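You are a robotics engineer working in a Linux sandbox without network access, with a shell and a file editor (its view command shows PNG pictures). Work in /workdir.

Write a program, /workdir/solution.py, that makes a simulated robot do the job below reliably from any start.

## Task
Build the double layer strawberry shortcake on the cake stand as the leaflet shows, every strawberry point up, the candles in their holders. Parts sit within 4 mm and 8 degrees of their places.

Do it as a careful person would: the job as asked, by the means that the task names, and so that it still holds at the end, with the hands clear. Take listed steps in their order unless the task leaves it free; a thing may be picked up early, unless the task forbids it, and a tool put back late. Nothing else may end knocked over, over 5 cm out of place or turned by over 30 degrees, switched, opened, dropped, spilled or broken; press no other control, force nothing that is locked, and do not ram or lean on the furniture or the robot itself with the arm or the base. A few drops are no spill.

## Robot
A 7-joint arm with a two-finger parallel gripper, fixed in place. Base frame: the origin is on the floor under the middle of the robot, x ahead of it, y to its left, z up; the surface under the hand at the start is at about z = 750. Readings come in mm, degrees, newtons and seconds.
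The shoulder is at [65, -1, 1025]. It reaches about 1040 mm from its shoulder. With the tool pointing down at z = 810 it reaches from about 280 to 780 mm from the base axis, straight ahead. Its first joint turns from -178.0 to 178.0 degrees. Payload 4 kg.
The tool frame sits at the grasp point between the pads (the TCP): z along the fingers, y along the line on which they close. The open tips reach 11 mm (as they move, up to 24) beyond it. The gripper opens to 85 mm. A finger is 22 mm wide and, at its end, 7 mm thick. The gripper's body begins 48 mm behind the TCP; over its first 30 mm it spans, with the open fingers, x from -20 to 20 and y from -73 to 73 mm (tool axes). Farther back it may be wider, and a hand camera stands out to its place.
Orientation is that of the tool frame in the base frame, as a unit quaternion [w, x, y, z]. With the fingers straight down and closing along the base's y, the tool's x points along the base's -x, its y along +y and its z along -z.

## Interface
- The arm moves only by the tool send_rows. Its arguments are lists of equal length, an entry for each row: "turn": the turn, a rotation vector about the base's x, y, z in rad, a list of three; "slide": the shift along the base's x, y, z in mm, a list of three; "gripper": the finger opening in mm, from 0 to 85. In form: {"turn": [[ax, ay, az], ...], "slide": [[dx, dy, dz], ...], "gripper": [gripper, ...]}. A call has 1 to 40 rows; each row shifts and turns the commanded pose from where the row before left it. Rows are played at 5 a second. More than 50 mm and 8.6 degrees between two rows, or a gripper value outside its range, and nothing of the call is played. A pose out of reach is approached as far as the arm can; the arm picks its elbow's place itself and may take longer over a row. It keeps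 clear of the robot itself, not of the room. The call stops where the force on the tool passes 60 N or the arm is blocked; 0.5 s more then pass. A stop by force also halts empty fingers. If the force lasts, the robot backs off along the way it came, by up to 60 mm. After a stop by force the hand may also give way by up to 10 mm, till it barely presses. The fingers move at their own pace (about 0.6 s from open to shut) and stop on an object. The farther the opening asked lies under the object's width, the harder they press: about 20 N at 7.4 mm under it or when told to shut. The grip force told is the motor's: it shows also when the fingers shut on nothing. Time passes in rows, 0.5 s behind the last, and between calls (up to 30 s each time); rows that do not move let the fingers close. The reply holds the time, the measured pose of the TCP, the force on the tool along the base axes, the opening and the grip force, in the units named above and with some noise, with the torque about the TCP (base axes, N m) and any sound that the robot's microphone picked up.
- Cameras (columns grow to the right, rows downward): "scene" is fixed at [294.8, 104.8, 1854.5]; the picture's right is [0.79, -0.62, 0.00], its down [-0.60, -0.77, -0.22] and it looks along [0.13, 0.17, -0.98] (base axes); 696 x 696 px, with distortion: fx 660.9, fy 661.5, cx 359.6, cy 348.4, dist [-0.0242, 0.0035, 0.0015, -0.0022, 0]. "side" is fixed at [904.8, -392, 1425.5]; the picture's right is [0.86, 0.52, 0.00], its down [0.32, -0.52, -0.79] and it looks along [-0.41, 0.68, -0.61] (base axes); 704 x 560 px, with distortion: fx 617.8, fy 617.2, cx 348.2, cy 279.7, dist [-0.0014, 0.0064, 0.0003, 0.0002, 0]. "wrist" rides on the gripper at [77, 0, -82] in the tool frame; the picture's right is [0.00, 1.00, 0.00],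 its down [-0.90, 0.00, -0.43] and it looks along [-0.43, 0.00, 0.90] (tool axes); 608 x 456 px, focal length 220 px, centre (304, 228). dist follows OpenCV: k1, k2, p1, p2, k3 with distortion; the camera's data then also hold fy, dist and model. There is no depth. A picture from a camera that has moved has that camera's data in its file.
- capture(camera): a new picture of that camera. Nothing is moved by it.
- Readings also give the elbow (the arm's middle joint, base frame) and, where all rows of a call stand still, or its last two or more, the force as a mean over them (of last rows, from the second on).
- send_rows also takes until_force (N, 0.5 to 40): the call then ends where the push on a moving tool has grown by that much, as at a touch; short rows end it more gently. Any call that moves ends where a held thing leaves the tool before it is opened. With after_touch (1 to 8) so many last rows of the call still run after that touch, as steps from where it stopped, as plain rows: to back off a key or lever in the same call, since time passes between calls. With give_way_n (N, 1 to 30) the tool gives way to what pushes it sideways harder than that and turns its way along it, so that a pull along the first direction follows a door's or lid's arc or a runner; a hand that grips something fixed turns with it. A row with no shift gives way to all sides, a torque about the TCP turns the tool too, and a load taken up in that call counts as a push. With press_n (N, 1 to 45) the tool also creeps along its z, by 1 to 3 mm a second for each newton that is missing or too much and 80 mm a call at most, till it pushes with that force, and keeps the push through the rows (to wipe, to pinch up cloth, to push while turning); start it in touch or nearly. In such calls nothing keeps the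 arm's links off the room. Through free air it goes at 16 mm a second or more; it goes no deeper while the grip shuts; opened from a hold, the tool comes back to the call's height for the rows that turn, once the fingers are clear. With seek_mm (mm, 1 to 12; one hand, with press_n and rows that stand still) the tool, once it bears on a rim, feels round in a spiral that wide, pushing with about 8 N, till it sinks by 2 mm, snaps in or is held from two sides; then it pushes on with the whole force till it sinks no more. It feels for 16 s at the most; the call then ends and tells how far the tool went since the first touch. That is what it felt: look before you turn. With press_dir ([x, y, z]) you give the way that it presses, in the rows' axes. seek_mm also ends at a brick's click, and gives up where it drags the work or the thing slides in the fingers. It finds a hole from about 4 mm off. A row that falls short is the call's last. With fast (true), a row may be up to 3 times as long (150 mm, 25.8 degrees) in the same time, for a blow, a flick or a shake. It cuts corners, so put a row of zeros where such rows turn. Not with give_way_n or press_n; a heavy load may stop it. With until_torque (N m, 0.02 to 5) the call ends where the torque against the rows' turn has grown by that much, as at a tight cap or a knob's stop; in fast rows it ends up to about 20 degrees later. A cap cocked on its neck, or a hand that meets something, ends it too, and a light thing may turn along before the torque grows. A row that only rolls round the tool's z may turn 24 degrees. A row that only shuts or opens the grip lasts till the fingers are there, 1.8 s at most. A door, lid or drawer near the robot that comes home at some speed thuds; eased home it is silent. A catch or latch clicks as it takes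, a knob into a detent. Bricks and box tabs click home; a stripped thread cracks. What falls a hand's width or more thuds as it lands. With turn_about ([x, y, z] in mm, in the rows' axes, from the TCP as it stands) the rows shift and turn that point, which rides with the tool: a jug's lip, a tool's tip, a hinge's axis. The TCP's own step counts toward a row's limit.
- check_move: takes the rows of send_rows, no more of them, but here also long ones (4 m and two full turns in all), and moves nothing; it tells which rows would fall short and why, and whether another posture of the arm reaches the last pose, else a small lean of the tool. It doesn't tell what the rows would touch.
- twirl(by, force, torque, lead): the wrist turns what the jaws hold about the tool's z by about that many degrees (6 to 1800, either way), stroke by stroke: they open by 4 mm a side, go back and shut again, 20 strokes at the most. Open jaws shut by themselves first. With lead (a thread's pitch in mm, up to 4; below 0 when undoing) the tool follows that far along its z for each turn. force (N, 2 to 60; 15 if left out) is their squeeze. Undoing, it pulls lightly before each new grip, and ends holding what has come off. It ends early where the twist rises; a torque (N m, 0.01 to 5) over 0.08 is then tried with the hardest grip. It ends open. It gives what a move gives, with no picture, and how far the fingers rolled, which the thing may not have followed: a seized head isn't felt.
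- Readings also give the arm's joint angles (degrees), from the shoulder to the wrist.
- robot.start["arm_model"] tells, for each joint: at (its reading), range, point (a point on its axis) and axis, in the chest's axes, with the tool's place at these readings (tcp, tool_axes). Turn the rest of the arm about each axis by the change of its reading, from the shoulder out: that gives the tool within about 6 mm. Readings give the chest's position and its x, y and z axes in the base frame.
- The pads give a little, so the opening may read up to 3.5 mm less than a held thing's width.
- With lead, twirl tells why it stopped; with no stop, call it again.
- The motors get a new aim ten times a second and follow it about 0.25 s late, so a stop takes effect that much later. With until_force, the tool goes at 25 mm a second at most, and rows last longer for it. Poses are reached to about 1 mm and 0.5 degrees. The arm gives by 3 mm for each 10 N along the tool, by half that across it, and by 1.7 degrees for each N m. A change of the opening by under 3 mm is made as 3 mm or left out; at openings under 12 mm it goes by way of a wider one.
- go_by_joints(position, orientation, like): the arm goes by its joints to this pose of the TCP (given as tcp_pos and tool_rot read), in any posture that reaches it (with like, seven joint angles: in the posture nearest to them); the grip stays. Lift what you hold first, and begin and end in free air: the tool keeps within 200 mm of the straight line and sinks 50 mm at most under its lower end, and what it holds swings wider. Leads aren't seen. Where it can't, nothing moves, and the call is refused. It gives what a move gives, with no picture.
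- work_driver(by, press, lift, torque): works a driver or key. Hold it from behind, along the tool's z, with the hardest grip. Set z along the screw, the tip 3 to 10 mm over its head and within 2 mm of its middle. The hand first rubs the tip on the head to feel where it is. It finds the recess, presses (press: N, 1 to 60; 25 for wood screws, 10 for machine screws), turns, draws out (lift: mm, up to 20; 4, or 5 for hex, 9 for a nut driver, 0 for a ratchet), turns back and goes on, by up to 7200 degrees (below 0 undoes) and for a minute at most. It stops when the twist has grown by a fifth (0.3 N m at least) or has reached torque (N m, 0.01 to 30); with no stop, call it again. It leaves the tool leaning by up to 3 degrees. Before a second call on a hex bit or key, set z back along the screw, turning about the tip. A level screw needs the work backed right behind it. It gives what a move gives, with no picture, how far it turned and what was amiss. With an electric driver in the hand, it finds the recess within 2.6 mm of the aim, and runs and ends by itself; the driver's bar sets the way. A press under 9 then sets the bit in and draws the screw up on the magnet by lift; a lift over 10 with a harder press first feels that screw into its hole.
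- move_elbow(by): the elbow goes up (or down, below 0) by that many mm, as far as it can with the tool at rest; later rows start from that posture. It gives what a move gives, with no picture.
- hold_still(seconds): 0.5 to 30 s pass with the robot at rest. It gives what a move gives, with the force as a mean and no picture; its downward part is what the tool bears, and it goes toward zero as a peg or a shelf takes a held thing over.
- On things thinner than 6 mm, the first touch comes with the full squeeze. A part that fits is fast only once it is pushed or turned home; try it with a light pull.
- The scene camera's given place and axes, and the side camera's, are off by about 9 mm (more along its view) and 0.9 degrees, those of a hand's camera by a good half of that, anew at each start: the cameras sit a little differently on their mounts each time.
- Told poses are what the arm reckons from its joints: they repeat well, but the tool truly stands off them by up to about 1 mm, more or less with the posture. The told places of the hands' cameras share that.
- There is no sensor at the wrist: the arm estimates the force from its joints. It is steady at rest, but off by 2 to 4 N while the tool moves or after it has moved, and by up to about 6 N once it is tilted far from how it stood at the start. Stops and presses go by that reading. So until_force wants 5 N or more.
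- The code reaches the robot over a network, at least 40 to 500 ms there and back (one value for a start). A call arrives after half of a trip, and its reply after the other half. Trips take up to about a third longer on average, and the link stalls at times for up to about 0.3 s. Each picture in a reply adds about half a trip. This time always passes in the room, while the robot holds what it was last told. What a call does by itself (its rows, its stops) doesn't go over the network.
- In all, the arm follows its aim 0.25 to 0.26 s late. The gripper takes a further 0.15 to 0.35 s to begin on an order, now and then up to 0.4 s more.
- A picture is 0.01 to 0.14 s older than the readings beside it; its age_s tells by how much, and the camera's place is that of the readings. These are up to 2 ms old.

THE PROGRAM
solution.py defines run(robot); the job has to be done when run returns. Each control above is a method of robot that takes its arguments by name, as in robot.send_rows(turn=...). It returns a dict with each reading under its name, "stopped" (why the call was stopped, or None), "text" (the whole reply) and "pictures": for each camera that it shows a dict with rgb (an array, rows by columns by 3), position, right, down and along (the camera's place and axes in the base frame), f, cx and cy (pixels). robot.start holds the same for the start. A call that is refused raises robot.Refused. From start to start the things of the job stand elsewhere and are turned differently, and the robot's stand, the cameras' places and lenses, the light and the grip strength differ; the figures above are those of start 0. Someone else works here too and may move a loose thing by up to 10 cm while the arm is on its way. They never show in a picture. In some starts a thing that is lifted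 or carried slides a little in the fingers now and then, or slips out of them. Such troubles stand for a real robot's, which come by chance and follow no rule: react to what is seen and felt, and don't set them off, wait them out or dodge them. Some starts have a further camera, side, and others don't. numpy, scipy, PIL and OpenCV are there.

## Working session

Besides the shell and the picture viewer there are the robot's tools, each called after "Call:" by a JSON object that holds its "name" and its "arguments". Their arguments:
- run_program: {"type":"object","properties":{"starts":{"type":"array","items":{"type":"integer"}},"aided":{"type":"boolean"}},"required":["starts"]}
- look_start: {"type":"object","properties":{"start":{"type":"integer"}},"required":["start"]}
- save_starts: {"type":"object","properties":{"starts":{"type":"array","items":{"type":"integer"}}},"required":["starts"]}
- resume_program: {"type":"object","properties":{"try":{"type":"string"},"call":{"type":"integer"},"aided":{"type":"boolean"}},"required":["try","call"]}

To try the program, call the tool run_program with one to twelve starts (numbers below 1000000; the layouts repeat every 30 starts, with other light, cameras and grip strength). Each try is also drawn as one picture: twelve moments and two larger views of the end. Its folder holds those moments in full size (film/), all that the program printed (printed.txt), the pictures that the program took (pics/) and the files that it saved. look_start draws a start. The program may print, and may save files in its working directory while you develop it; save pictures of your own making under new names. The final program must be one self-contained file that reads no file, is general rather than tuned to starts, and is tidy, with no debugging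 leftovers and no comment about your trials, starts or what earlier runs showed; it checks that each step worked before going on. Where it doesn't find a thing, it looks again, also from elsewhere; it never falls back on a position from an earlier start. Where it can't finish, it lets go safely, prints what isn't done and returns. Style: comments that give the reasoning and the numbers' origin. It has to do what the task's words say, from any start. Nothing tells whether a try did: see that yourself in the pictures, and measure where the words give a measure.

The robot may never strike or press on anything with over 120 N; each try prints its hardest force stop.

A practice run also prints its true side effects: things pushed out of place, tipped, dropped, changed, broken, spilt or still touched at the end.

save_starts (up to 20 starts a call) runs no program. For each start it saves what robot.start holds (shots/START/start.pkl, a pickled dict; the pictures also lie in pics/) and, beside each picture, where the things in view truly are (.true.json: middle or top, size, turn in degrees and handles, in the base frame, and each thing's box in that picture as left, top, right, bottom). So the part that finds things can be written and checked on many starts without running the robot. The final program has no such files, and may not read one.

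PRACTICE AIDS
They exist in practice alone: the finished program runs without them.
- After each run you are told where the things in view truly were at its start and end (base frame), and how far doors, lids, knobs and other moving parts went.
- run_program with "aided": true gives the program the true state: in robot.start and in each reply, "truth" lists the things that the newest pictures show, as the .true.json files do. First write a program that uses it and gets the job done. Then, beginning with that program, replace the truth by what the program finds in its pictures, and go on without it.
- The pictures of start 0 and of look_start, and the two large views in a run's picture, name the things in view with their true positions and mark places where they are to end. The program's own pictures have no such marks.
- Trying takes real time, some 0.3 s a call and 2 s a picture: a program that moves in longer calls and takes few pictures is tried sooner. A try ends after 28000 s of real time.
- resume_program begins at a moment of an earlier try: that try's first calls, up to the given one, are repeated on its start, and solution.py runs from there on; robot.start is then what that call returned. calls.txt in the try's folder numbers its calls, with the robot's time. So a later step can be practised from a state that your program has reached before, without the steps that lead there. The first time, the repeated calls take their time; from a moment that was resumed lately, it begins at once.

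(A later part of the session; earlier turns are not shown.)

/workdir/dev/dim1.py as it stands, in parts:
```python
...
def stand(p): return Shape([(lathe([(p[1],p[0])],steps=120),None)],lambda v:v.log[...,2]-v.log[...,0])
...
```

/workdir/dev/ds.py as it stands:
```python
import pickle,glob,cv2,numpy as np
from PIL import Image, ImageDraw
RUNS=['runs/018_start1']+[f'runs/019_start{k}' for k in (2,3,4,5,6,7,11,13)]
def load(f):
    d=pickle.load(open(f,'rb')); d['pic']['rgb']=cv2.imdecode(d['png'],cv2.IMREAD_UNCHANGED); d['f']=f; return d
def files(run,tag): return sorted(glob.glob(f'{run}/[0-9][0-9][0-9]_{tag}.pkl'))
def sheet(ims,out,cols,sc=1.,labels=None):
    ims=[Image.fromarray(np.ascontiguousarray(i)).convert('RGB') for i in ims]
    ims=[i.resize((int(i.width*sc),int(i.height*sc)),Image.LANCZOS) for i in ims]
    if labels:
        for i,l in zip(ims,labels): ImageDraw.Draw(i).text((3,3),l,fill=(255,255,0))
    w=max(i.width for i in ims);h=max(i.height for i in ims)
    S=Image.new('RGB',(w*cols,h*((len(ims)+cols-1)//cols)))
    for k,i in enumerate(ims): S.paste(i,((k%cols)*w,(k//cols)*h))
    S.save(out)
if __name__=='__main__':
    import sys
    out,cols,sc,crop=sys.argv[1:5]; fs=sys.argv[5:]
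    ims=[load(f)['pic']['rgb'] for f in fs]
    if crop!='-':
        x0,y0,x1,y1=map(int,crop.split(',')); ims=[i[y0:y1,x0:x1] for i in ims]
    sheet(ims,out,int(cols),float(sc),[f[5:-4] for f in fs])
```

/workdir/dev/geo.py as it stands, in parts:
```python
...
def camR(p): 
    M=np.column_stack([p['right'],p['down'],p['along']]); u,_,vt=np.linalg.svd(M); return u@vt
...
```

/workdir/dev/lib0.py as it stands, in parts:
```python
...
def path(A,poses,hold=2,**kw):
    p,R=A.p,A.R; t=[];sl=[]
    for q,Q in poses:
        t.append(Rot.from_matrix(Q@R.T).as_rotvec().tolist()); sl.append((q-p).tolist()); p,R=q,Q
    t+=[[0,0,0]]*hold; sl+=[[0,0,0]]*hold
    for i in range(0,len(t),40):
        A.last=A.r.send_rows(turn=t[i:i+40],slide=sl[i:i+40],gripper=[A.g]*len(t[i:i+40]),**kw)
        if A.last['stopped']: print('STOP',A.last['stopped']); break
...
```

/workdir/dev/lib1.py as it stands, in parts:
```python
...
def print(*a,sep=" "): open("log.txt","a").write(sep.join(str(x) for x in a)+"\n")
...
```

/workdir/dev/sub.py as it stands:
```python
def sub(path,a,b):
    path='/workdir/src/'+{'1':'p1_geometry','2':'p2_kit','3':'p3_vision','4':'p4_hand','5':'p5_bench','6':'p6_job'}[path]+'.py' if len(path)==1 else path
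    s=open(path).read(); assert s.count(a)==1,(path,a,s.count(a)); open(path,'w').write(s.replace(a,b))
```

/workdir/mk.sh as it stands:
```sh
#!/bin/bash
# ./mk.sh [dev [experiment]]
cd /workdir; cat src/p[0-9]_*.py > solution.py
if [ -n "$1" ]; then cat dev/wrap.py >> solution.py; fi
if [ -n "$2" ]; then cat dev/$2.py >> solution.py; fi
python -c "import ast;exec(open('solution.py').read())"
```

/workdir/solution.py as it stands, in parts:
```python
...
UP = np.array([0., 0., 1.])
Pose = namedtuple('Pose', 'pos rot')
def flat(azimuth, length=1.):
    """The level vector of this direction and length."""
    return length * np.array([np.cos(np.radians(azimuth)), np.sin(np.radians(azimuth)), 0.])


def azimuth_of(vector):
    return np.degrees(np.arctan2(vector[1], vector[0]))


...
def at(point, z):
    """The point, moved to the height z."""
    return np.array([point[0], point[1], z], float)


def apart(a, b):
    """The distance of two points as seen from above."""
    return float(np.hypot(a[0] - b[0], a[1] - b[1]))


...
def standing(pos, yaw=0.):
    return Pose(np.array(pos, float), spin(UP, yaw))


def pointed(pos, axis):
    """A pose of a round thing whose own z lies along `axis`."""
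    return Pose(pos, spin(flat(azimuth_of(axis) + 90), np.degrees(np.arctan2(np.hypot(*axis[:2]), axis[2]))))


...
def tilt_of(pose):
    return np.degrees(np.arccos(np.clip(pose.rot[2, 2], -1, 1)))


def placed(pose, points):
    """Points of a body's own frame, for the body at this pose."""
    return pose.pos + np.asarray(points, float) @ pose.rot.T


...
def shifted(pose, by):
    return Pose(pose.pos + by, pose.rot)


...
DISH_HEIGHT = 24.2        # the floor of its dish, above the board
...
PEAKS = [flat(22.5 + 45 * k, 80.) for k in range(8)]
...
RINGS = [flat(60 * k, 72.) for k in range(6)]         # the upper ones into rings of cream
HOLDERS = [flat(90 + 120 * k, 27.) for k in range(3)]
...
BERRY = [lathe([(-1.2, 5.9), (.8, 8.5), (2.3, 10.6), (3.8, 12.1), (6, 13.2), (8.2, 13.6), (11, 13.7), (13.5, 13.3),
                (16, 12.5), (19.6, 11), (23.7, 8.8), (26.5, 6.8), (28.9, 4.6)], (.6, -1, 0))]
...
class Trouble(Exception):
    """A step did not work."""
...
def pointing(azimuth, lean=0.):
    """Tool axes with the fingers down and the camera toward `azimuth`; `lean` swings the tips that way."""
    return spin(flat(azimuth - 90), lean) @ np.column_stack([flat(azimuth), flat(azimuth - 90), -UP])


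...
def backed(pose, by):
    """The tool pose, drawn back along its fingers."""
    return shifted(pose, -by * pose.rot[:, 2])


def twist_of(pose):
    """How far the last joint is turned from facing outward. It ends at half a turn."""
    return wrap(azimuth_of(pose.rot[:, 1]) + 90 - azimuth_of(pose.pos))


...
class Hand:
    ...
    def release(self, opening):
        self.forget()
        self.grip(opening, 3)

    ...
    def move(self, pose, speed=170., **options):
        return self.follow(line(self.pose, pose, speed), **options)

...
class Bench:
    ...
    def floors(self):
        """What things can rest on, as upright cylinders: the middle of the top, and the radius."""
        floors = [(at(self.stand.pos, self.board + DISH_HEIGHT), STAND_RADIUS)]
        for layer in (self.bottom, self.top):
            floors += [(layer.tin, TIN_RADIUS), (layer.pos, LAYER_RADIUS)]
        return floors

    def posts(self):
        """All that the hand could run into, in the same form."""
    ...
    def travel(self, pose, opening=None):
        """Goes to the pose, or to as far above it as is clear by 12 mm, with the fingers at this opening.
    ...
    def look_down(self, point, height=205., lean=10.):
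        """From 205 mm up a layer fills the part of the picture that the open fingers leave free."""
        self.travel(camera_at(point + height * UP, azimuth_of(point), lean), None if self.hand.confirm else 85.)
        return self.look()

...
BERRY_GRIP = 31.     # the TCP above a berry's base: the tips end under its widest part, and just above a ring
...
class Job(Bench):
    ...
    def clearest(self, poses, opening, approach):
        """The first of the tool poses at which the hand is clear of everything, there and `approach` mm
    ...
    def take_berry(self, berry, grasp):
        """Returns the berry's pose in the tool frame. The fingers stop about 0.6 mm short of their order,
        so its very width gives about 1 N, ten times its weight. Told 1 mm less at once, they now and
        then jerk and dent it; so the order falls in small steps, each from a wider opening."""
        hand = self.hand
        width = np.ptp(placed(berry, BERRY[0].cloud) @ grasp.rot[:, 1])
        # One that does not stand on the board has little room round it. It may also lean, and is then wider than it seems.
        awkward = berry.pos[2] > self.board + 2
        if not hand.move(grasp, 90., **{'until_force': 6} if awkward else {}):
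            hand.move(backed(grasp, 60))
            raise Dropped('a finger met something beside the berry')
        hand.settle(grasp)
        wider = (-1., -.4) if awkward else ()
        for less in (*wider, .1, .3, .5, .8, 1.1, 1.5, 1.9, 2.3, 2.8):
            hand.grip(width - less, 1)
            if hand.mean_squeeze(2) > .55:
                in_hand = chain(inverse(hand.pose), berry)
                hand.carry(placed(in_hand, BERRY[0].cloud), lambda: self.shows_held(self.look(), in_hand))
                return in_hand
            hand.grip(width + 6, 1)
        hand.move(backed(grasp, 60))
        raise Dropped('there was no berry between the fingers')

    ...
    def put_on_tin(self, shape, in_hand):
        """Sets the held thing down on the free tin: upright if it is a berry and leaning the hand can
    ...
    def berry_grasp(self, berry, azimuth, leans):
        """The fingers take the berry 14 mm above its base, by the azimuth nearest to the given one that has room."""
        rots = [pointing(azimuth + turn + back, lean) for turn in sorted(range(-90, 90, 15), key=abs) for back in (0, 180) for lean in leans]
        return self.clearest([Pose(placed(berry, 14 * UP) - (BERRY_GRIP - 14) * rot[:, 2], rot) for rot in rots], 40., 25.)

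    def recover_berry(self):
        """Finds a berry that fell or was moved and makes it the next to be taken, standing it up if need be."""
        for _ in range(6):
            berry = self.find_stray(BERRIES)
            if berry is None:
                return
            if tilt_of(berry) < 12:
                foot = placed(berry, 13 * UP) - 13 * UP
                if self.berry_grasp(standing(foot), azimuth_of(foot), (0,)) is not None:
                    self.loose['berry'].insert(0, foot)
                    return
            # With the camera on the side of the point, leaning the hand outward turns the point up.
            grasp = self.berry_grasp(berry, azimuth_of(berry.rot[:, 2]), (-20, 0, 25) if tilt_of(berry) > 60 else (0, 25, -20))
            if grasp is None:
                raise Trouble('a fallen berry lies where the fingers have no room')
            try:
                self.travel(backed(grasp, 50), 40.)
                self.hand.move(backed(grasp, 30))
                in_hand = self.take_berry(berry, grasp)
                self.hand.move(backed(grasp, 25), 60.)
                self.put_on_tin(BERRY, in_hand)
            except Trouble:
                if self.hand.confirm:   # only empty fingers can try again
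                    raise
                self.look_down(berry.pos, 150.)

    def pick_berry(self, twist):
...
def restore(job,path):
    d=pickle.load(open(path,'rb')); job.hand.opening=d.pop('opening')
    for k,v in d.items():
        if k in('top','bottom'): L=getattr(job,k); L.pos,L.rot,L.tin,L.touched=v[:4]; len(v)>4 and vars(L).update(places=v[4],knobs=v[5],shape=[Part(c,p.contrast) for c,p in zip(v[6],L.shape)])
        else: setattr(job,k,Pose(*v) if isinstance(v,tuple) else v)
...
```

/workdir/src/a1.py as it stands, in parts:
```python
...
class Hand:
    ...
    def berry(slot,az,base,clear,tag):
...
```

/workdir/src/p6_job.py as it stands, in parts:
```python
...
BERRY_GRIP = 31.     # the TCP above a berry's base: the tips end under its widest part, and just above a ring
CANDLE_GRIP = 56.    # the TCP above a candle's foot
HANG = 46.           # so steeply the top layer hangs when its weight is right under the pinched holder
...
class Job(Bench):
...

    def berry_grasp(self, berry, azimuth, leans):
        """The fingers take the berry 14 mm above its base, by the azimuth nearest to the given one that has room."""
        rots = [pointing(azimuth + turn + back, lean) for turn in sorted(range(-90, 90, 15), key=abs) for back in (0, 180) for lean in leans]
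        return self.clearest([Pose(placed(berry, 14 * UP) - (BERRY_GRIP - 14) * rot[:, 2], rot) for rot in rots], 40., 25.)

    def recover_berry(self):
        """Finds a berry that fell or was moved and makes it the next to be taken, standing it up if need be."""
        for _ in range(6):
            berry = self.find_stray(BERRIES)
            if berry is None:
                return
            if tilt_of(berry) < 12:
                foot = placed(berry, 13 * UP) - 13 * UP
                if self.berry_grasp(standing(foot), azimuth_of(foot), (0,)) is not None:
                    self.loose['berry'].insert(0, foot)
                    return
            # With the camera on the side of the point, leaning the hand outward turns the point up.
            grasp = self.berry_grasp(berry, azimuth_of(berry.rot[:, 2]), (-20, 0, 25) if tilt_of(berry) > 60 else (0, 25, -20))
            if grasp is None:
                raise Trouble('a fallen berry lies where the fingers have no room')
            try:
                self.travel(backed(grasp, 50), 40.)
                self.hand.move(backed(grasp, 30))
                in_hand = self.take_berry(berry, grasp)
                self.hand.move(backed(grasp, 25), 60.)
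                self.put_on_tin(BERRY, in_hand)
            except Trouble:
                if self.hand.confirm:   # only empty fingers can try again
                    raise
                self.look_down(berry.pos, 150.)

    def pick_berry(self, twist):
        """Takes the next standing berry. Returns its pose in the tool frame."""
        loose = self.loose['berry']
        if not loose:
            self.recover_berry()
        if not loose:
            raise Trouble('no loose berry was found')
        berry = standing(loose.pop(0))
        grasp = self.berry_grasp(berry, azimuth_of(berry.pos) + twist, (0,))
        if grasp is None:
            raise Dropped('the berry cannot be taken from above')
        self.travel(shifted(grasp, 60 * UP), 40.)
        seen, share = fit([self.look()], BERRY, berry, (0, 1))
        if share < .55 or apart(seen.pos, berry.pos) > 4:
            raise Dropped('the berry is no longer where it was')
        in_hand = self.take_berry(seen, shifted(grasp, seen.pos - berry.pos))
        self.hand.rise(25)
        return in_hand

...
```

View /workdir/view/a.png

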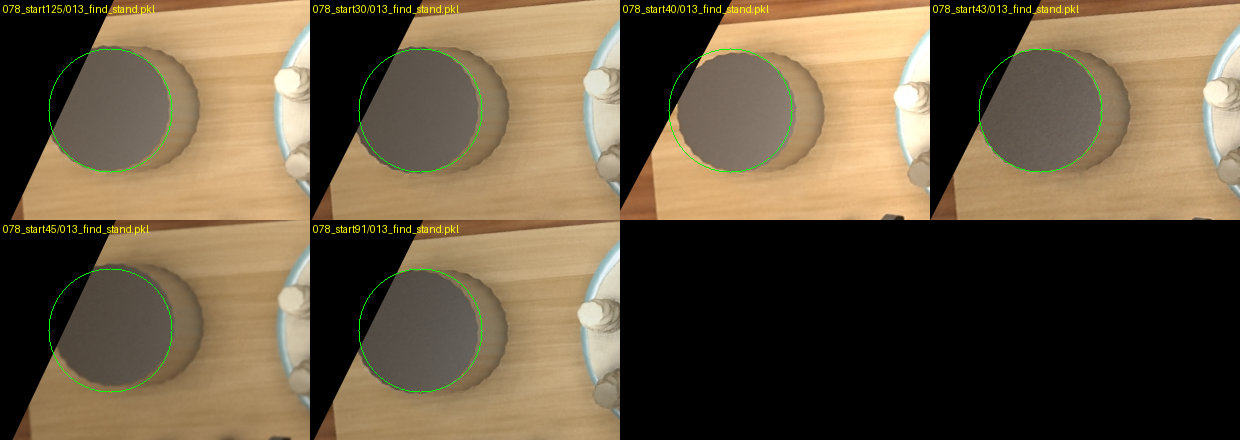

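```bash
cd /workdir && python - <<'EOF'
import sys; sys.path.insert(0,'dev')
from ds import *; from geo import *
ims=[]
for f in ('runs/079_start196/044_inspect.pkl','runs/079_start196/045_inspect.pkl','runs/079_start196/046_inspect.pkl'):
    d=load(f); p=d['pic']; q=(np.array([569,242,777.])-p['position'])@camR(p); cx,cy=(q[:2]/q[2]*p['f']+[p['cx'],p['cy']]).astype(int)
    ims.append(np.pad(p['rgb'],((80,80),(80,80),(0,0)))[cy:cy+160,cx:cx+160])
print([t for t in d['truth'] if 'stand' in t['name']], [t for t in d['truth'] if 'straw' in t['name']][0])
sheet(ims,'view/b.png',3,2.6)
EOF
python - <<'EOF'
import pickle,glob,numpy as np
for r in ('054_start3','065_start36','066_start40','067_start75','075_start40'):
    L=open(f'runs/{r}/log.txt').read().split('\n')
    for k,l in enumerate(L):
        if 'slipped' in l and 'place_berry' in l:
            g=[x.strip() for x in L[max(0,k-12):k] if 'grip take' in x][-2:]
            nxt=[x.strip()[:110] for x in L[k:k+25] if '= inspect' in x][:1]
            print(r,g,L[k-1][:70],nxt)
EOF
```

```text
[{'name': 'cake stand', 'centre': [547.0, 365.0, 777.0], 'size': [244.0, 244.0, 30.0], 'yaw': -45.0, 'tilt': 0, 'foot_top_z': [762.0, 792.0]}] {'name': 'hulled strawberry', 'centre': [548.0, 289.0, 840.0], 'size': [28.0, 28.0, 30.0], 'yaw': -67.0, 'tilt': 0, 'foot_top_z': [825.0, 855.0]}
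054_start3 ['grip take_berry -1 -> 26.9/0.7 Fz 0.5']     fit shows_held BERRY [607.4 324.3 939.1] moved [10.6 11.4 18.8] ya ['= inspect [598.2 314.2 897.5] yaw 0.3 axis [-11.2   6.8  99.1] []']
065_start36 ['grip take_berry 27.0 -> 27.5/1.1 Fz -1.3', 'grip take_berry -1 -> 27.5/0.5 Fz -1.3']     fit shows_held BERRY [543.6 291.2 946.4] moved [19.7 -4.3 26.8] ya ['= inspect [526.2 295.6 896.1] yaw 0.1 axis [-6.6  5.  99.7] [([526.0, 297.0, 911.0], 90.0, 3)]']
065_start36 ['grip take_berry 25.8 -> 25.8/0.8 Fz -1.8', 'grip take_berry -1 -> 25.8/1.1 Fz -1.7']     fit shows_held BERRY [591.1 312.  891.9] moved [ -5.1  -2.1 -11.9] ['= inspect [607.5 329.2 916.4] yaw -162.0 axis [ 79.8  31.6 -51.4] [([621.0, 335.0, 908.0], 96.0, 122)]']
065_start36 ['grip take_berry 26.2 -> 26.5/0.9 Fz -1.3', 'grip take_berry -1 -> 26.5/0.7 Fz -1.4']     fit shows_held BERRY [611.3 393.7 923.9] moved [-3.7 14.4 19.8] ya ['= inspect [615.2 378.1 926.1] yaw 0.3 axis [-7.2  3.7 99.7] [([614.0, 380.0, 911.0], 45.0, 0), ([615.0, 379.0,']
065_start36 ['grip take_berry 26.6 -> 26.9/1.3 Fz -1.5', 'grip take_berry -1 -> 26.9/1.1 Fz -1.4']     fit shows_held BERRY [578.2 425.6 919.9] moved [14.3 -4.  16.1] ya ['= inspect [545.8 433.2 918. ] yaw 171.5 axis [-73.1  32.1 -60.3] [([567.0, 428.0, 911.0], 147.0, 0), ([535.0, ']
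065_start36 ['grip take_berry 27.3 -> 25.2/17.9 Fz 0.4', 'grip take_berry -1 -> 27.2/0.1 Fz -0.4']     fit shows_held BERRY [563.8 427.9 892.4] moved [ -1.2  -1.7 -13.5] ['= inspect [441.5 593.7 780.1] yaw -30.8 axis [  5.9 -90.3 -42.5] [([443.0, 579.0, 773.0], 28.0, 114)]']
066_start40 ['grip take_berry 27.2 -> 28.0/0.7 Fz 0.6', 'grip take_berry -1 -> 28.0/0.9 Fz 0.6']     fit shows_held BERRY [497.7 312.  851.6] moved [ 12.1 -11.   18.9] ['= inspect [497.2 311.7 842.9] yaw 71.4 axis [ 74.2 -57.  -35.3] [([509.0, 303.0, 837.0], 109.0, 115)]']
067_start75 ['grip take_berry 27.2 -> 27.7/1.8 Fz -0.1', 'grip take_berry -1 -> 27.7/1.7 Fz 0.0']     fit shows_held BERRY [578.8  99.5 830.5] moved [ 5.  15.3 25.6] ya ['= inspect [574.8  74.8 762.2] yaw -0.1 axis [ 8.8  1.9 99.6] [([575.0, 75.0, 777.0], 25.0, 0)]']
075_start40 ['grip take_berry 27.3 -> 27.5/0.8 Fz 0.3', 'grip take_berry -1 -> 27.5/0.8 Fz 0.4'] #44 c215 t461 place_berry [555.3, 429.5, 864.4] w27.2/0.0 F [1.3, 0.7, ['= inspect [553.7 429.4 825.1] yaw -0.0 axis [ 3.3  6.  99.8] [([555.0, 430.0, 840.0], -47.0, 0)]']
```

View /workdir/view/b.png

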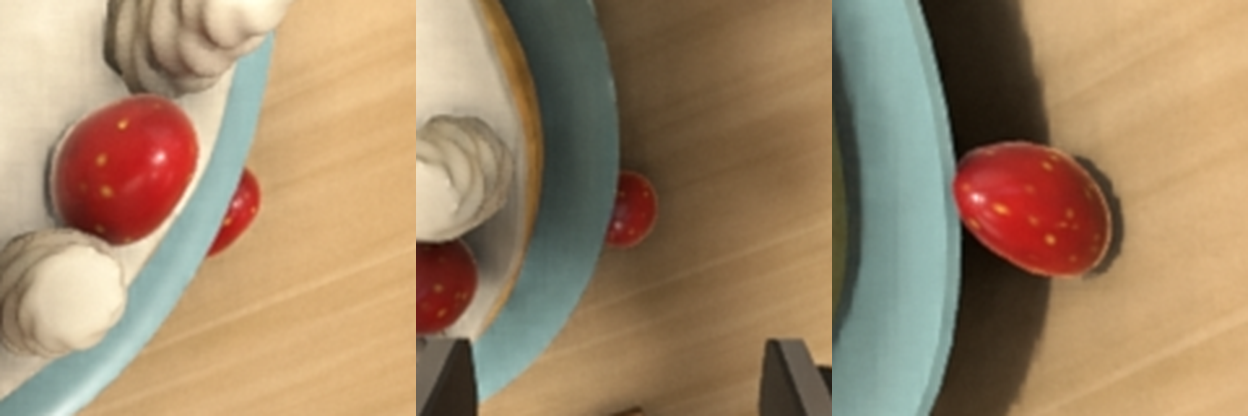

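```bash
cd /workdir && python - <<'EOF'
exec(open('dev/sub.py').read())
sub('6', '''        # One that does not stand on the board has little room round it. It may also lean, and is then wider than it seems.
        awkward = berry.pos[2] > self.board + 2
''', '''        # One that does not stand free on the board has little room round it. It may also lean, and is then wider than it seems.
        awkward = berry.pos[2] > self.board + 2 or apart(grasp.pos, berry.pos) > 2
''')
sub('6', '''    def recover_berry(self):
        """Finds a berry that fell or was moved and makes it the next to be taken, standing it up if need be."""
''', '''    def edge_grasp(self, berry):
        """For a berry that has rolled against the stand, a tin or a layer: a grasp by the very edge
        of the pads, which are 11 mm from their middle. Returns it, or None, and the way out."""
        middle = placed(berry, 14 * UP)
        beside, _ = min(self.floors(), key=lambda floor: abs(apart(floor[0], middle) - floor[1]))
        away = azimuth_of(middle - beside)
        rots = [rot for lean in (0, 20, 40) for rot in (pointing(away + 180, lean), pointing(away, -lean))]
        poses = [Pose(middle + flat(away, aside) - (BERRY_GRIP - 14) * rot[:, 2], rot) for aside in np.arange(3, 10.1, .5) for rot in rots]
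        return self.clearest(poses, 40., 25.), flat(away, 30)

    def recover_berry(self):
        """Finds a berry that fell or was moved and makes it the next to be taken, standing it up if need be."""
        hand = self.hand
''')
sub('6', '''            if grasp is None:
                raise Trouble('a fallen berry lies where the fingers have no room')
            try:
                self.travel(backed(grasp, 50), 40.)
                self.hand.move(backed(grasp, 30))
                in_hand = self.take_berry(berry, grasp)
                self.hand.move(backed(grasp, 25), 60.)
                self.put_on_tin(BERRY, in_hand)
            except Trouble:
                if self.hand.confirm:   # only empty fingers can try again
                    raise
                self.look_down(berry.pos, 150.)
''', '''            grasp, way_out = self.edge_grasp(berry) if grasp is None else (grasp, None)
            if grasp is None and berry.pos[2] < self.board + DISH_HEIGHT and self.loose['berry']:
                return   # it can wait; there is more room once the top layer has left its tin
            if grasp is None:
                raise Trouble('a fallen berry lies where the fingers have no room')
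            try:
                self.travel(backed(grasp, 50), 40.)
                hand.move(backed(grasp, 30))
                in_hand = self.take_berry(berry, grasp)
                if way_out is None:
                    hand.move(backed(grasp, 25), 60.)
                    self.put_on_tin(BERRY, in_hand)
                    continue
                hand.move(shifted(grasp, way_out), 30.)
                hand.release(40)
                hand.move(backed(hand.pose, 45), 60.)
            except Trouble:
                if hand.confirm:   # only empty fingers can try again
                    raise
            self.look_down(berry.pos, 150.)
''')
EOF
./mk.sh dev; ls runs/079_start196/*.pk runs/079_start199/*.pk | tr '\n' ' '
cat > dev/cov.py <<'EOF'
import sys,pickle,numpy as np
exec(open('solution.py').read())
from PIL import Image, ImageDraw
class R: start={'tcp_pos':[0,0,0]}
def mk(path):
    j=Job(R()); restore(j,path); return j
def resting(j,x,y):
    "height of the support under a berry's middle here, or None if it can't be there"
    p=np.array([x,y,0.]); b=j.board; d=apart(p,j.stand.pos); z=b
    on=apart(j.top.pos,j.stand.pos)<30
    if d<97.5:
        L=j.top if on else j.bottom; z=L.pos[2]
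        if on:
            if min(apart(p,placed(L,h)) for h in HOLDERS)<20: return None
            r=min(apart(p,placed(L,h)) for h in RINGS)
            if r<29: z+=4
        else:
            if min(apart(p,placed(L,h)) for h in PEAKS)<27.5: return None
            if d<30: z+=25
            elif d<49: return None
    elif d<111: return None
    elif d<119: z=b+DISH_HEIGHT+1
    elif d<124: return None
    for L in (j.top,j.bottom):
        t=apart(p,L.tin)
        if L is j.top and not on:
            if t<97.5: 
                if min(apart(p,placed(L,h)) for h in HOLDERS)<20: return None
                z=L.pos[2]+4
            elif t<101: return None
        elif t<60: z=L.tin[2]
        elif t<82: return None
    if any(apart(p,f)<27.5 for f in j.loose['berry']+[f for f in j.fixed['berry']]) or any(apart(p,f)<18 for f in j.loose['candle']): return None
    return z
rng=np.random.default_rng(0); ims=[]
for path in sys.argv[1:]:
    j=mk(path); im=Image.new('RGB',(640,640),'white'); D=ImageDraw.Draw(im); c=j.stand.pos; n={}
    P=lambda p:((p[0]-c[0])*1.2+280,(c[1]-p[1])*1.2+280)
    for top,r in j.posts():
        if r<500: x,y=P(top); D.ellipse([x-r*1.2,y-r*1.2,x+r*1.2,y+r*1.2],outline='gray')
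    for _ in range(900):
        if rng.random()<.75: p=c+flat(rng.uniform(0,360),160*np.sqrt(rng.random()))
        else: p=j.top.tin+flat(rng.uniform(0,360),rng.uniform(60,130))
        if (p-c)@j.behind>140: continue
        z=resting(j,*p[:2])
        if z is None: continue
        if rng.random()<.5: b=standing(at(p,z))
        else: ax=flat(rng.uniform(0,360))*.91-.41*UP; b=pointed(at(p,z+13)-12*ax,ax)
        k='green'
        if j.berry_grasp(b,azimuth_of(b.rot[:,2]),(-20,0,25)) is None: k='blue' if j.edge_grasp(b)[0] is not None else 'red'
        n[k]=n.get(k,0)+1; x,y=P(p); D.ellipse([x-3,y-3,x+3,y+3],fill=k if tilt_of(b)>1 else None,outline=k)
    print(path,n); ims.append(im)
S=Image.new('RGB',(640*len(ims),640)); [S.paste(i,(640*k,0)) for k,i in enumerate(ims)]; S.save('view/a.png')
EOF
time python dev/cov.py runs/079_start196/state_188_fill.pk $(ls runs/079_start199/state_*_fill.pk | tail -1)
```

```text
runs/079_start196/state_027_place_bottom.pk runs/079_start196/state_054_fill.pk runs/079_start196/state_075_fill.pk runs/079_start196/state_094_fill.pk runs/079_start196/state_110_fill.pk runs/079_start196/state_129_fill.pk runs/079_start196/state_148_fill.pk runs/079_start196/state_167_fill.pk runs/079_start196/state_188_fill.pk runs/079_start199/state_027_place_bottom.pk runs/079_start199/state_049_fill.pk runs/079_start199/state_071_fill.pk runs/079_start199/state_087_fill.pk runs/079_start199/state_106_fill.pk runs/079_start199/state_124_fill.pk runs/079_start199/state_143_fill.pk runs/079_start199/state_160_fill.pk runs/079_start199/state_180_fill.pk runs/079_start199/state_203_place_top.pk runs/079_start199/state_224_fill.pk runs/079_start199/state_245_fill.pk runs/079_start199/state_263_fill.pk runs/079_start199/state_287_fill.pk runs/079_start199/state_309_fill.pk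 runs/079_start199/state_325_fill.pk runs/079_start199/state_352_place_candle.pk runs/079_start199/state_370_place_candle.pk runs/079_start199/state_385_place_candle.pk runs/079_start196/state_188_fill.pk {'green': 383, 'red': 92, 'blue': 69}
runs/079_start199/state_325_fill.pk {'green': 433, 'red': 99, 'blue': 42}
real	1m23.070s
user	1m19.027s
sys	0m0.143s
```

View /workdir/view/a.png

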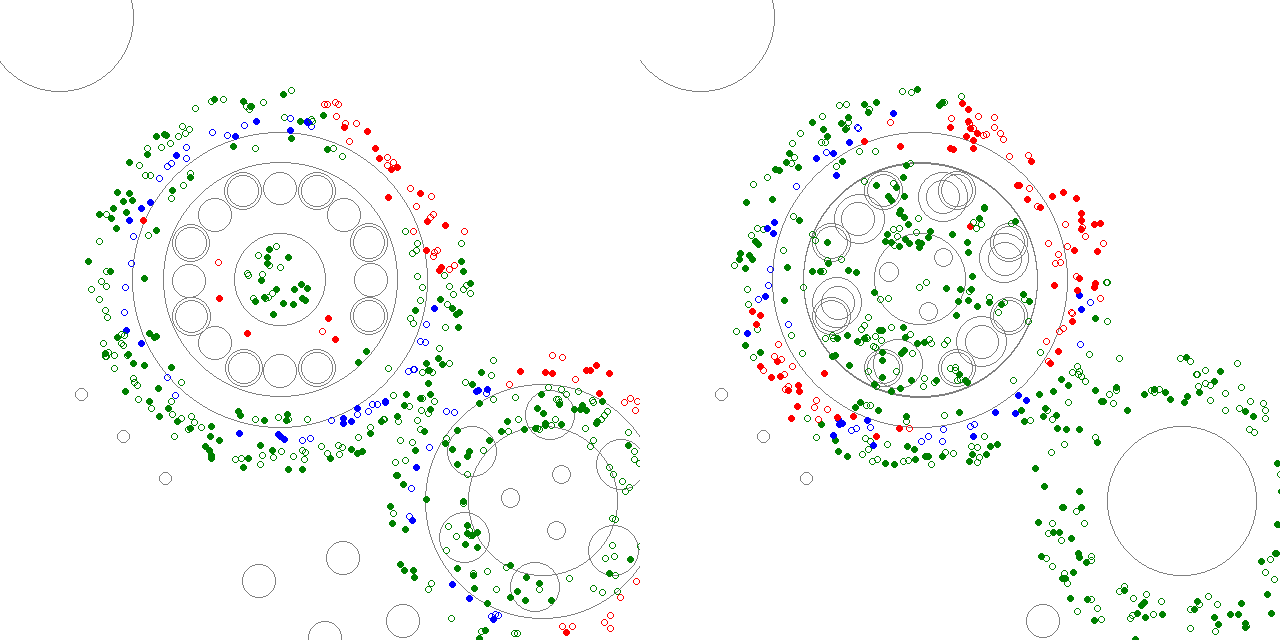

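```bash
cd /workdir && python - <<'EOF'
import pickle,glob,numpy as np
exec(open('solution.py').read())
s=pickle.load(open(sorted(glob.glob('shots/*/start.pkl'))[0],'rb'))
m=s['arm_model']; print(m if len(str(m))<1500 else str(m)[:1800])
rows=[]
for f in glob.glob('runs/079_*/[0-9]*.pkl'):
    d=pickle.load(open(f,'rb'))['state']; w,x,y,z=d['tool_rot']; p=Pose(np.array(d['tcp_pos']),Rotation.from_quat([x,y,z,w]).as_matrix())
    rows.append((twist_of(p),180-tilt_of(p),*d['joint angles']))
rows=np.array(rows); v=rows[rows[:,1]<3]
print('j7+twist', np.percentile(v[:,8]+v[:,0],[0,5,50,95,100]), 'j7-twist',np.percentile(v[:,8]-v[:,0],[0,5,50,95,100]), v[:,0].min(),v[:,0].max())
EOF
```

```text
{'at': [77.74, 19.52, -4.38, 82.93, 1.49, 77.61, 97.75], 'range': [[-175.0, 175.0], [-126.0, 126.0], [-175.0, 175.0], [2.0, 145.0], [-175.0, 175.0], [-117.0, 117.0], [-175.0, 175.0]], 'point': [[60.0, 0.0, -128.4], [65.3, -1.1, 0.0], [86.4, 66.2, 198.3], [95.0, 135.8, 396.8], [116.4, 338.3, 352.2], [130.3, 440.9, 329.5], [130.1, 440.9, 162.0]], 'axis': [[0.0, 0.0, 1.0], [-0.9772, 0.2124, 0.0], [-0.071, -0.3264, -0.9426], [-0.9896, 0.1414, 0.0255], [-0.1328, -0.9677, 0.2145], [-0.9907, 0.1359, 0.0001], [0.0001, -0.0002, 1.0]], 'slides': [False, False, False, False, False, False, False], 'tcp': [130.1, 441.0, 20.0], 'tool_axes': [[-1.0, 0.0011, 0.0001], [0.001, 1.0, 0.0002], [-0.0001, 0.0002, -1.0]]}
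j7+twist [-165.7 -158.3    3.8  142.7  157.6] j7-twist [-29.8 -17.5   0.2  14.3  23.5] -81.69379819155796 74.22953874342414
```

```bash
cd /workdir && sed -i 's/(-20,0,25)) is None/(-20,0,25,40,-35)) is None/' dev/cov.py && python dev/cov.py runs/079_start196/state_188_fill.pk $(ls runs/079_start199/state_*_fill.pk | tail -1)
```

```text
runs/079_start196/state_188_fill.pk {'green': 383, 'red': 92, 'blue': 69}
runs/079_start199/state_325_fill.pk {'green': 438, 'red': 95, 'blue': 41}
```

View /workdir/view/a.png

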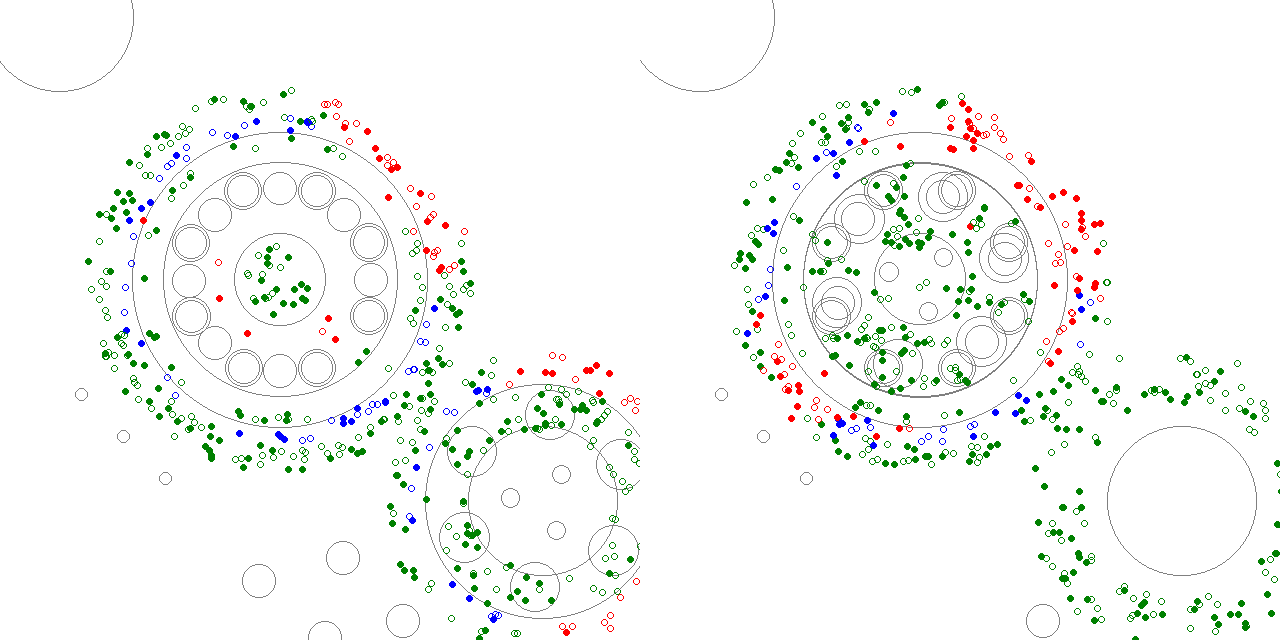

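```bash
cd /workdir && python - <<'EOF'
exec(open('dev/sub.py').read())
sub('6', '''        """The fingers take the berry 14 mm above its base, by the azimuth nearest to the given one that has room."""
        rots = [pointing(azimuth + turn + back, lean) for turn in sorted(range(-90, 90, 15), key=abs) for back in (0, 180) for lean in leans]
        return self.clearest([Pose(placed(berry, 14 * UP) - (BERRY_GRIP - 14) * rot[:, 2], rot) for rot in rots], 40., 25.)
''', '''        """The fingers take the berry 14 mm above its base, by the azimuth nearest to the given one that has room.
        Between the things on the cake, they may have to take it off the middle of their pads."""
        rots = [pointing(azimuth + turn + back, lean) for turn in sorted(range(-90, 90, 15), key=abs) for back in (0, 180) for lean in leans]
        asides = (0, 5, -5) if len(leans) > 1 and berry.pos[2] > self.board + DISH_HEIGHT else (0,)
        return self.clearest([Pose(placed(berry, 14 * UP) + rot @ (aside, 0, 14 - BERRY_GRIP), rot)
                              for aside in asides for rot in rots], 40., 25.)
''')
EOF
./mk.sh dev; sed -i 's/(-20,0,25,40,-35)) is None/(-20,0,25)) is None/; s/if rng.random()<.75: p=c+flat(rng.uniform(0,360),160\*np.sqrt(rng.random()))/if 1: p=c+flat(rng.uniform(0,360),rng.uniform(*rng.choice([(49,60),(111,119),(0,97)])))/; s/range(900)/range(600)/' dev/cov.py; python dev/cov.py runs/079_start196/state_188_fill.pk $(ls runs/079_start199/state_*_fill.pk | tail -1)
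```

```text
runs/079_start196/state_188_fill.pk {'green': 263, 'red': 53}
runs/079_start199/state_325_fill.pk {'green': 306, 'red': 63, 'blue': 15}
```

View /workdir/view/a.png

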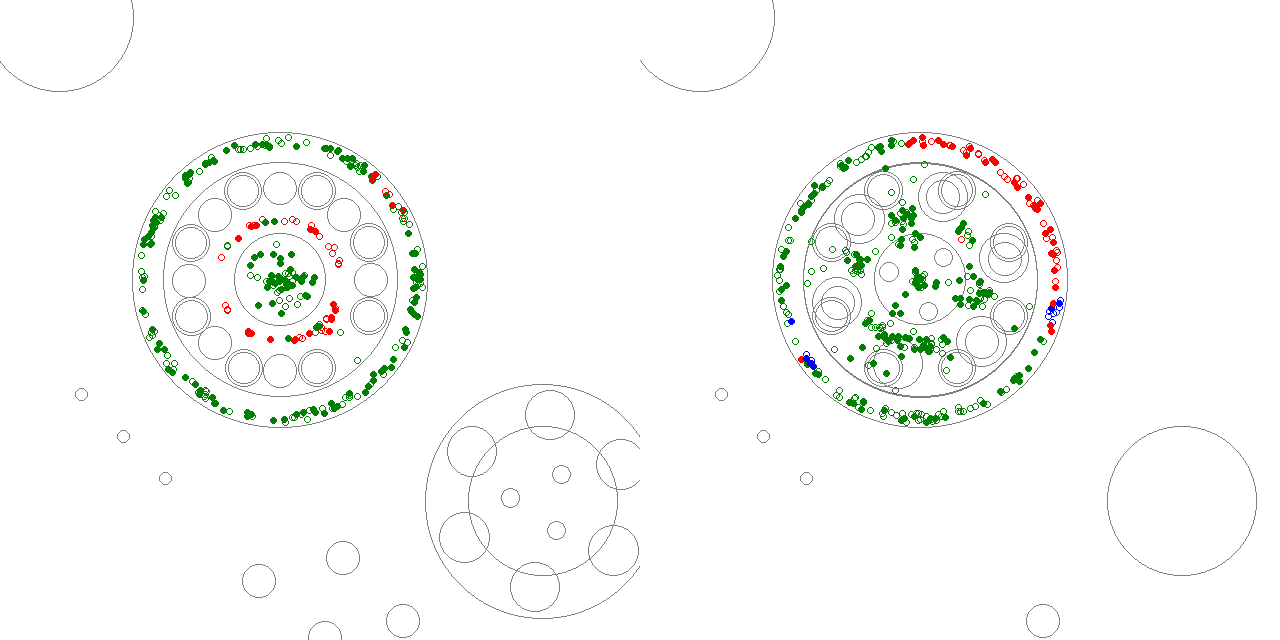

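```bash
cd /workdir && python - <<'EOF'
exec(open('dev/sub.py').read())
sub('6', '''    def berry_grasp(self, berry, azimuth, leans):
        """The fingers take the berry 14 mm above its base, by the azimuth nearest to the given one that has room.
        Between the things on the cake, they may have to take it off the middle of their pads."""
        rots = [pointing(azimuth + turn + back, lean) for turn in sorted(range(-90, 90, 15), key=abs) for back in (0, 180) for lean in leans]
        asides = (0, 5, -5) if len(leans) > 1 and berry.pos[2] > self.board + DISH_HEIGHT else (0,)
        return self.clearest([Pose(placed(berry, 14 * UP) + rot @ (aside, 0, 14 - BERRY_GRIP), rot)
                              for aside in asides for rot in rots], 40., 25.)
''', '''    def berry_grasp(self, berry, azimuth, opening=40., leans=(0,), asides=(0,)):
        """The fingers take the berry 14 mm above its base and so far aside of their middle, by the azimuth
        nearest to the given one that has room."""
        rots = [pointing(azimuth + turn + back, lean) for turn in sorted(range(-90, 90, 15), key=abs) for back in (0, 180) for lean in leans]
        return self.clearest([Pose(placed(berry, 14 * UP) + rot @ (aside, 0, 14 - BERRY_GRIP), rot)
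                              for aside in asides for rot in rots], opening, 25.)
''')
sub('6', "self.berry_grasp(standing(foot), azimuth_of(foot), (0,))", "self.berry_grasp(standing(foot), azimuth_of(foot))")
sub('6', "self.berry_grasp(berry, azimuth_of(berry.pos) + twist, (0,))", "self.berry_grasp(berry, azimuth_of(berry.pos) + twist)")
sub('6', '''            grasp = self.berry_grasp(berry, azimuth_of(berry.rot[:, 2]), (-20, 0, 25) if tilt_of(berry) > 60 else (0, 25, -20))
            grasp, way_out = self.edge_grasp(berry) if grasp is None else (grasp, None)
            if grasp is None and berry.pos[2] < self.board + DISH_HEIGHT and self.loose['berry']:
''', '''            leans, on_board = (-20, 0, 25) if tilt_of(berry) > 60 else (0, 25, -20), berry.pos[2] < self.board + DISH_HEIGHT
            grasp = self.berry_grasp(berry, azimuth_of(berry.rot[:, 2]), NARROW, leans, (0,) if on_board else (0, 4, -4))
            grasp, way_out = self.edge_grasp(berry) if grasp is None and on_board else (grasp, None)
            if grasp is None and on_board and self.loose['berry']:
''')
sub('6', '''                self.travel(backed(grasp, 50), 40.)
                hand.move(backed(grasp, 30))
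                in_hand = self.take_berry''', '''                self.travel(backed(grasp, 50), NARROW)
                hand.move(backed(grasp, 30))
                in_hand = self.take_berry''')
sub('6', "return self.clearest(poses, 40., 25.), flat(away, 30)", "return self.clearest(poses, NARROW, 25.), flat(away, 30)")
sub('6', '''CANDLE_GRIP = 56. ''', '''NARROW = 34.         # the opening for a fallen berry: that gets in between the cream and the other berries
CANDLE_GRIP = 56. ''')
EOF
./mk.sh dev; sed -i 's/,(-20,0,25)) is None/,NARROW,(-20,0,25),(0,4,-4)) is None/' dev/cov.py; python dev/cov.py runs/079_start196/state_188_fill.pk $(ls runs/079_start199/state_*_fill.pk | tail -1)
```

```text
runs/079_start196/state_188_fill.pk {'green': 268, 'red': 48}
runs/079_start199/state_325_fill.pk {'green': 306, 'red': 63, 'blue': 15}
```

View /workdir/view/a.png

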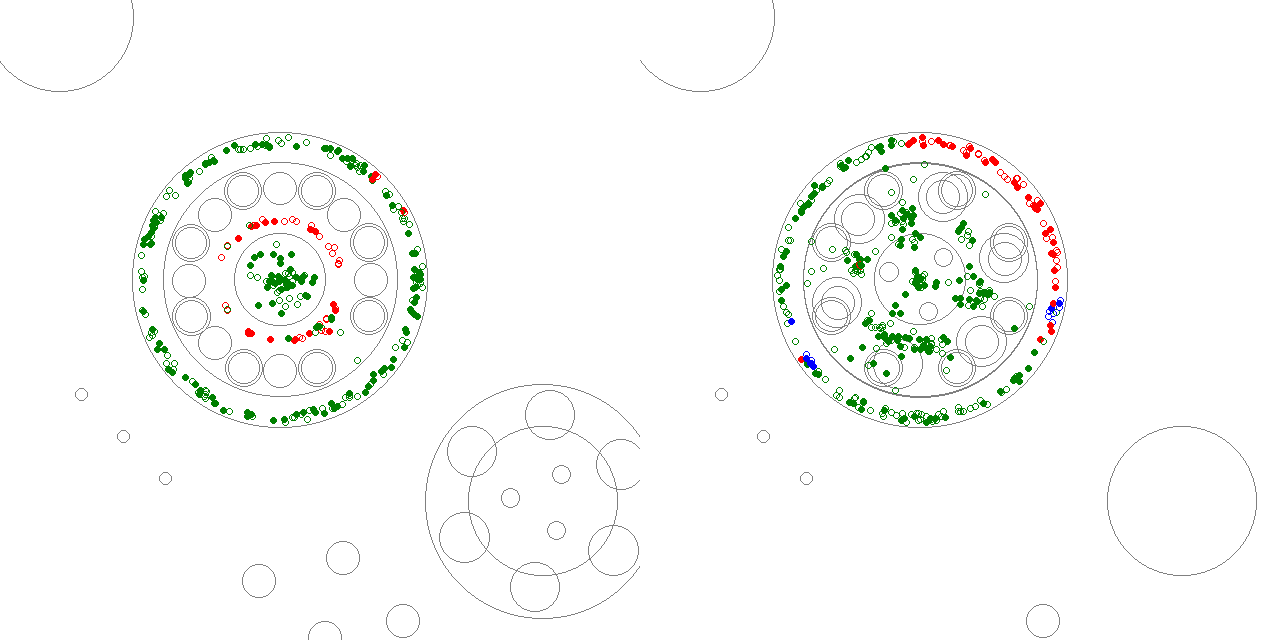

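```bash
cd /workdir && cat > dev/cov2.py <<'EOF'
import sys
src=open('dev/cov.py').read().split('rng=')[0]; exec(src)
rng=np.random.default_rng(0)
for path in sys.argv[1:]:
    j=mk(path); c=j.stand.pos; B=[]
    while len(B)<40:
        p=c+flat(rng.uniform(0,360),rng.uniform(49,60)); z=resting(j,*p[:2])
        if z is None: continue
        ax=flat(rng.uniform(0,360))*.91-.41*UP
        B.append(standing(at(p,z)) if rng.random()<.5 else pointed(at(p,z+13)-12*ax,ax))
    H=Job.headroom
    for m in (1.5,.7,0,-.7):
      for op,asides in ((34,(0,4,-4)),(34,(0,3,-3,6,-6)),(40,(0,4,-4))):
        j.headroom=lambda poses,points,margin,blankets=(): H(j,poses,points,m)
        print(path[-20:],m,op,asides,sum(j.berry_grasp(b,azimuth_of(b.rot[:,2]),op,(0,),asides) is not None for b in B))
EOF
python dev/cov2.py runs/079_start196/state_188_fill.pk runs/079_start196/state_110_fill.pk; python - <<'EOF'
import sys; sys.path.insert(0,'dev')
from ds import *
ims=[load(f)['pic']['rgb'] for f in (files('runs/079_start196','find_layer')[1],files('runs/079_start196','calibrate_camera')[0],files('runs/079_start196','inspect')[0])]
ims.append(np.array(Image.open('start0/pics/000_side.png').convert('RGB')))
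sheet(ims,'view/b.png',2,1)
EOF
```

```text
96/state_188_fill.pk 1.5 34 (0, 4, -4) 8
96/state_188_fill.pk 1.5 34 (0, 3, -3, 6, -6) 9
96/state_188_fill.pk 1.5 40 (0, 4, -4) 4
96/state_188_fill.pk 0.7 34 (0, 4, -4) 17
96/state_188_fill.pk 0.7 34 (0, 3, -3, 6, -6) 21
96/state_188_fill.pk 0.7 40 (0, 4, -4) 14
96/state_188_fill.pk 0 34 (0, 4, -4) 27
96/state_188_fill.pk 0 34 (0, 3, -3, 6, -6) 32
96/state_188_fill.pk 0 40 (0, 4, -4) 23
96/state_188_fill.pk -0.7 34 (0, 4, -4) 34
96/state_188_fill.pk -0.7 34 (0, 3, -3, 6, -6) 34
96/state_188_fill.pk -0.7 40 (0, 4, -4) 28
96/state_110_fill.pk 1.5 34 (0, 4, -4) 15
96/state_110_fill.pk 1.5 34 (0, 3, -3, 6, -6) 18
96/state_110_fill.pk 1.5 40 (0, 4, -4) 10
96/state_110_fill.pk 0.7 34 (0, 4, -4) 24
96/state_110_fill.pk 0.7 34 (0, 3, -3, 6, -6) 26
96/state_110_fill.pk 0.7 40 (0, 4, -4) 15
96/state_110_fill.pk 0 34 (0, 4, -4) 29
96/state_110_fill.pk 0 34 (0, 3, -3, 6, -6) 34
96/state_110_fill.pk 0 40 (0, 4, -4) 21
96/state_110_fill.pk -0.7 34 (0, 4, -4) 34
96/state_110_fill.pk -0.7 34 (0, 3, -3, 6, -6) 37
96/state_110_fill.pk -0.7 40 (0, 4, -4) 23
```

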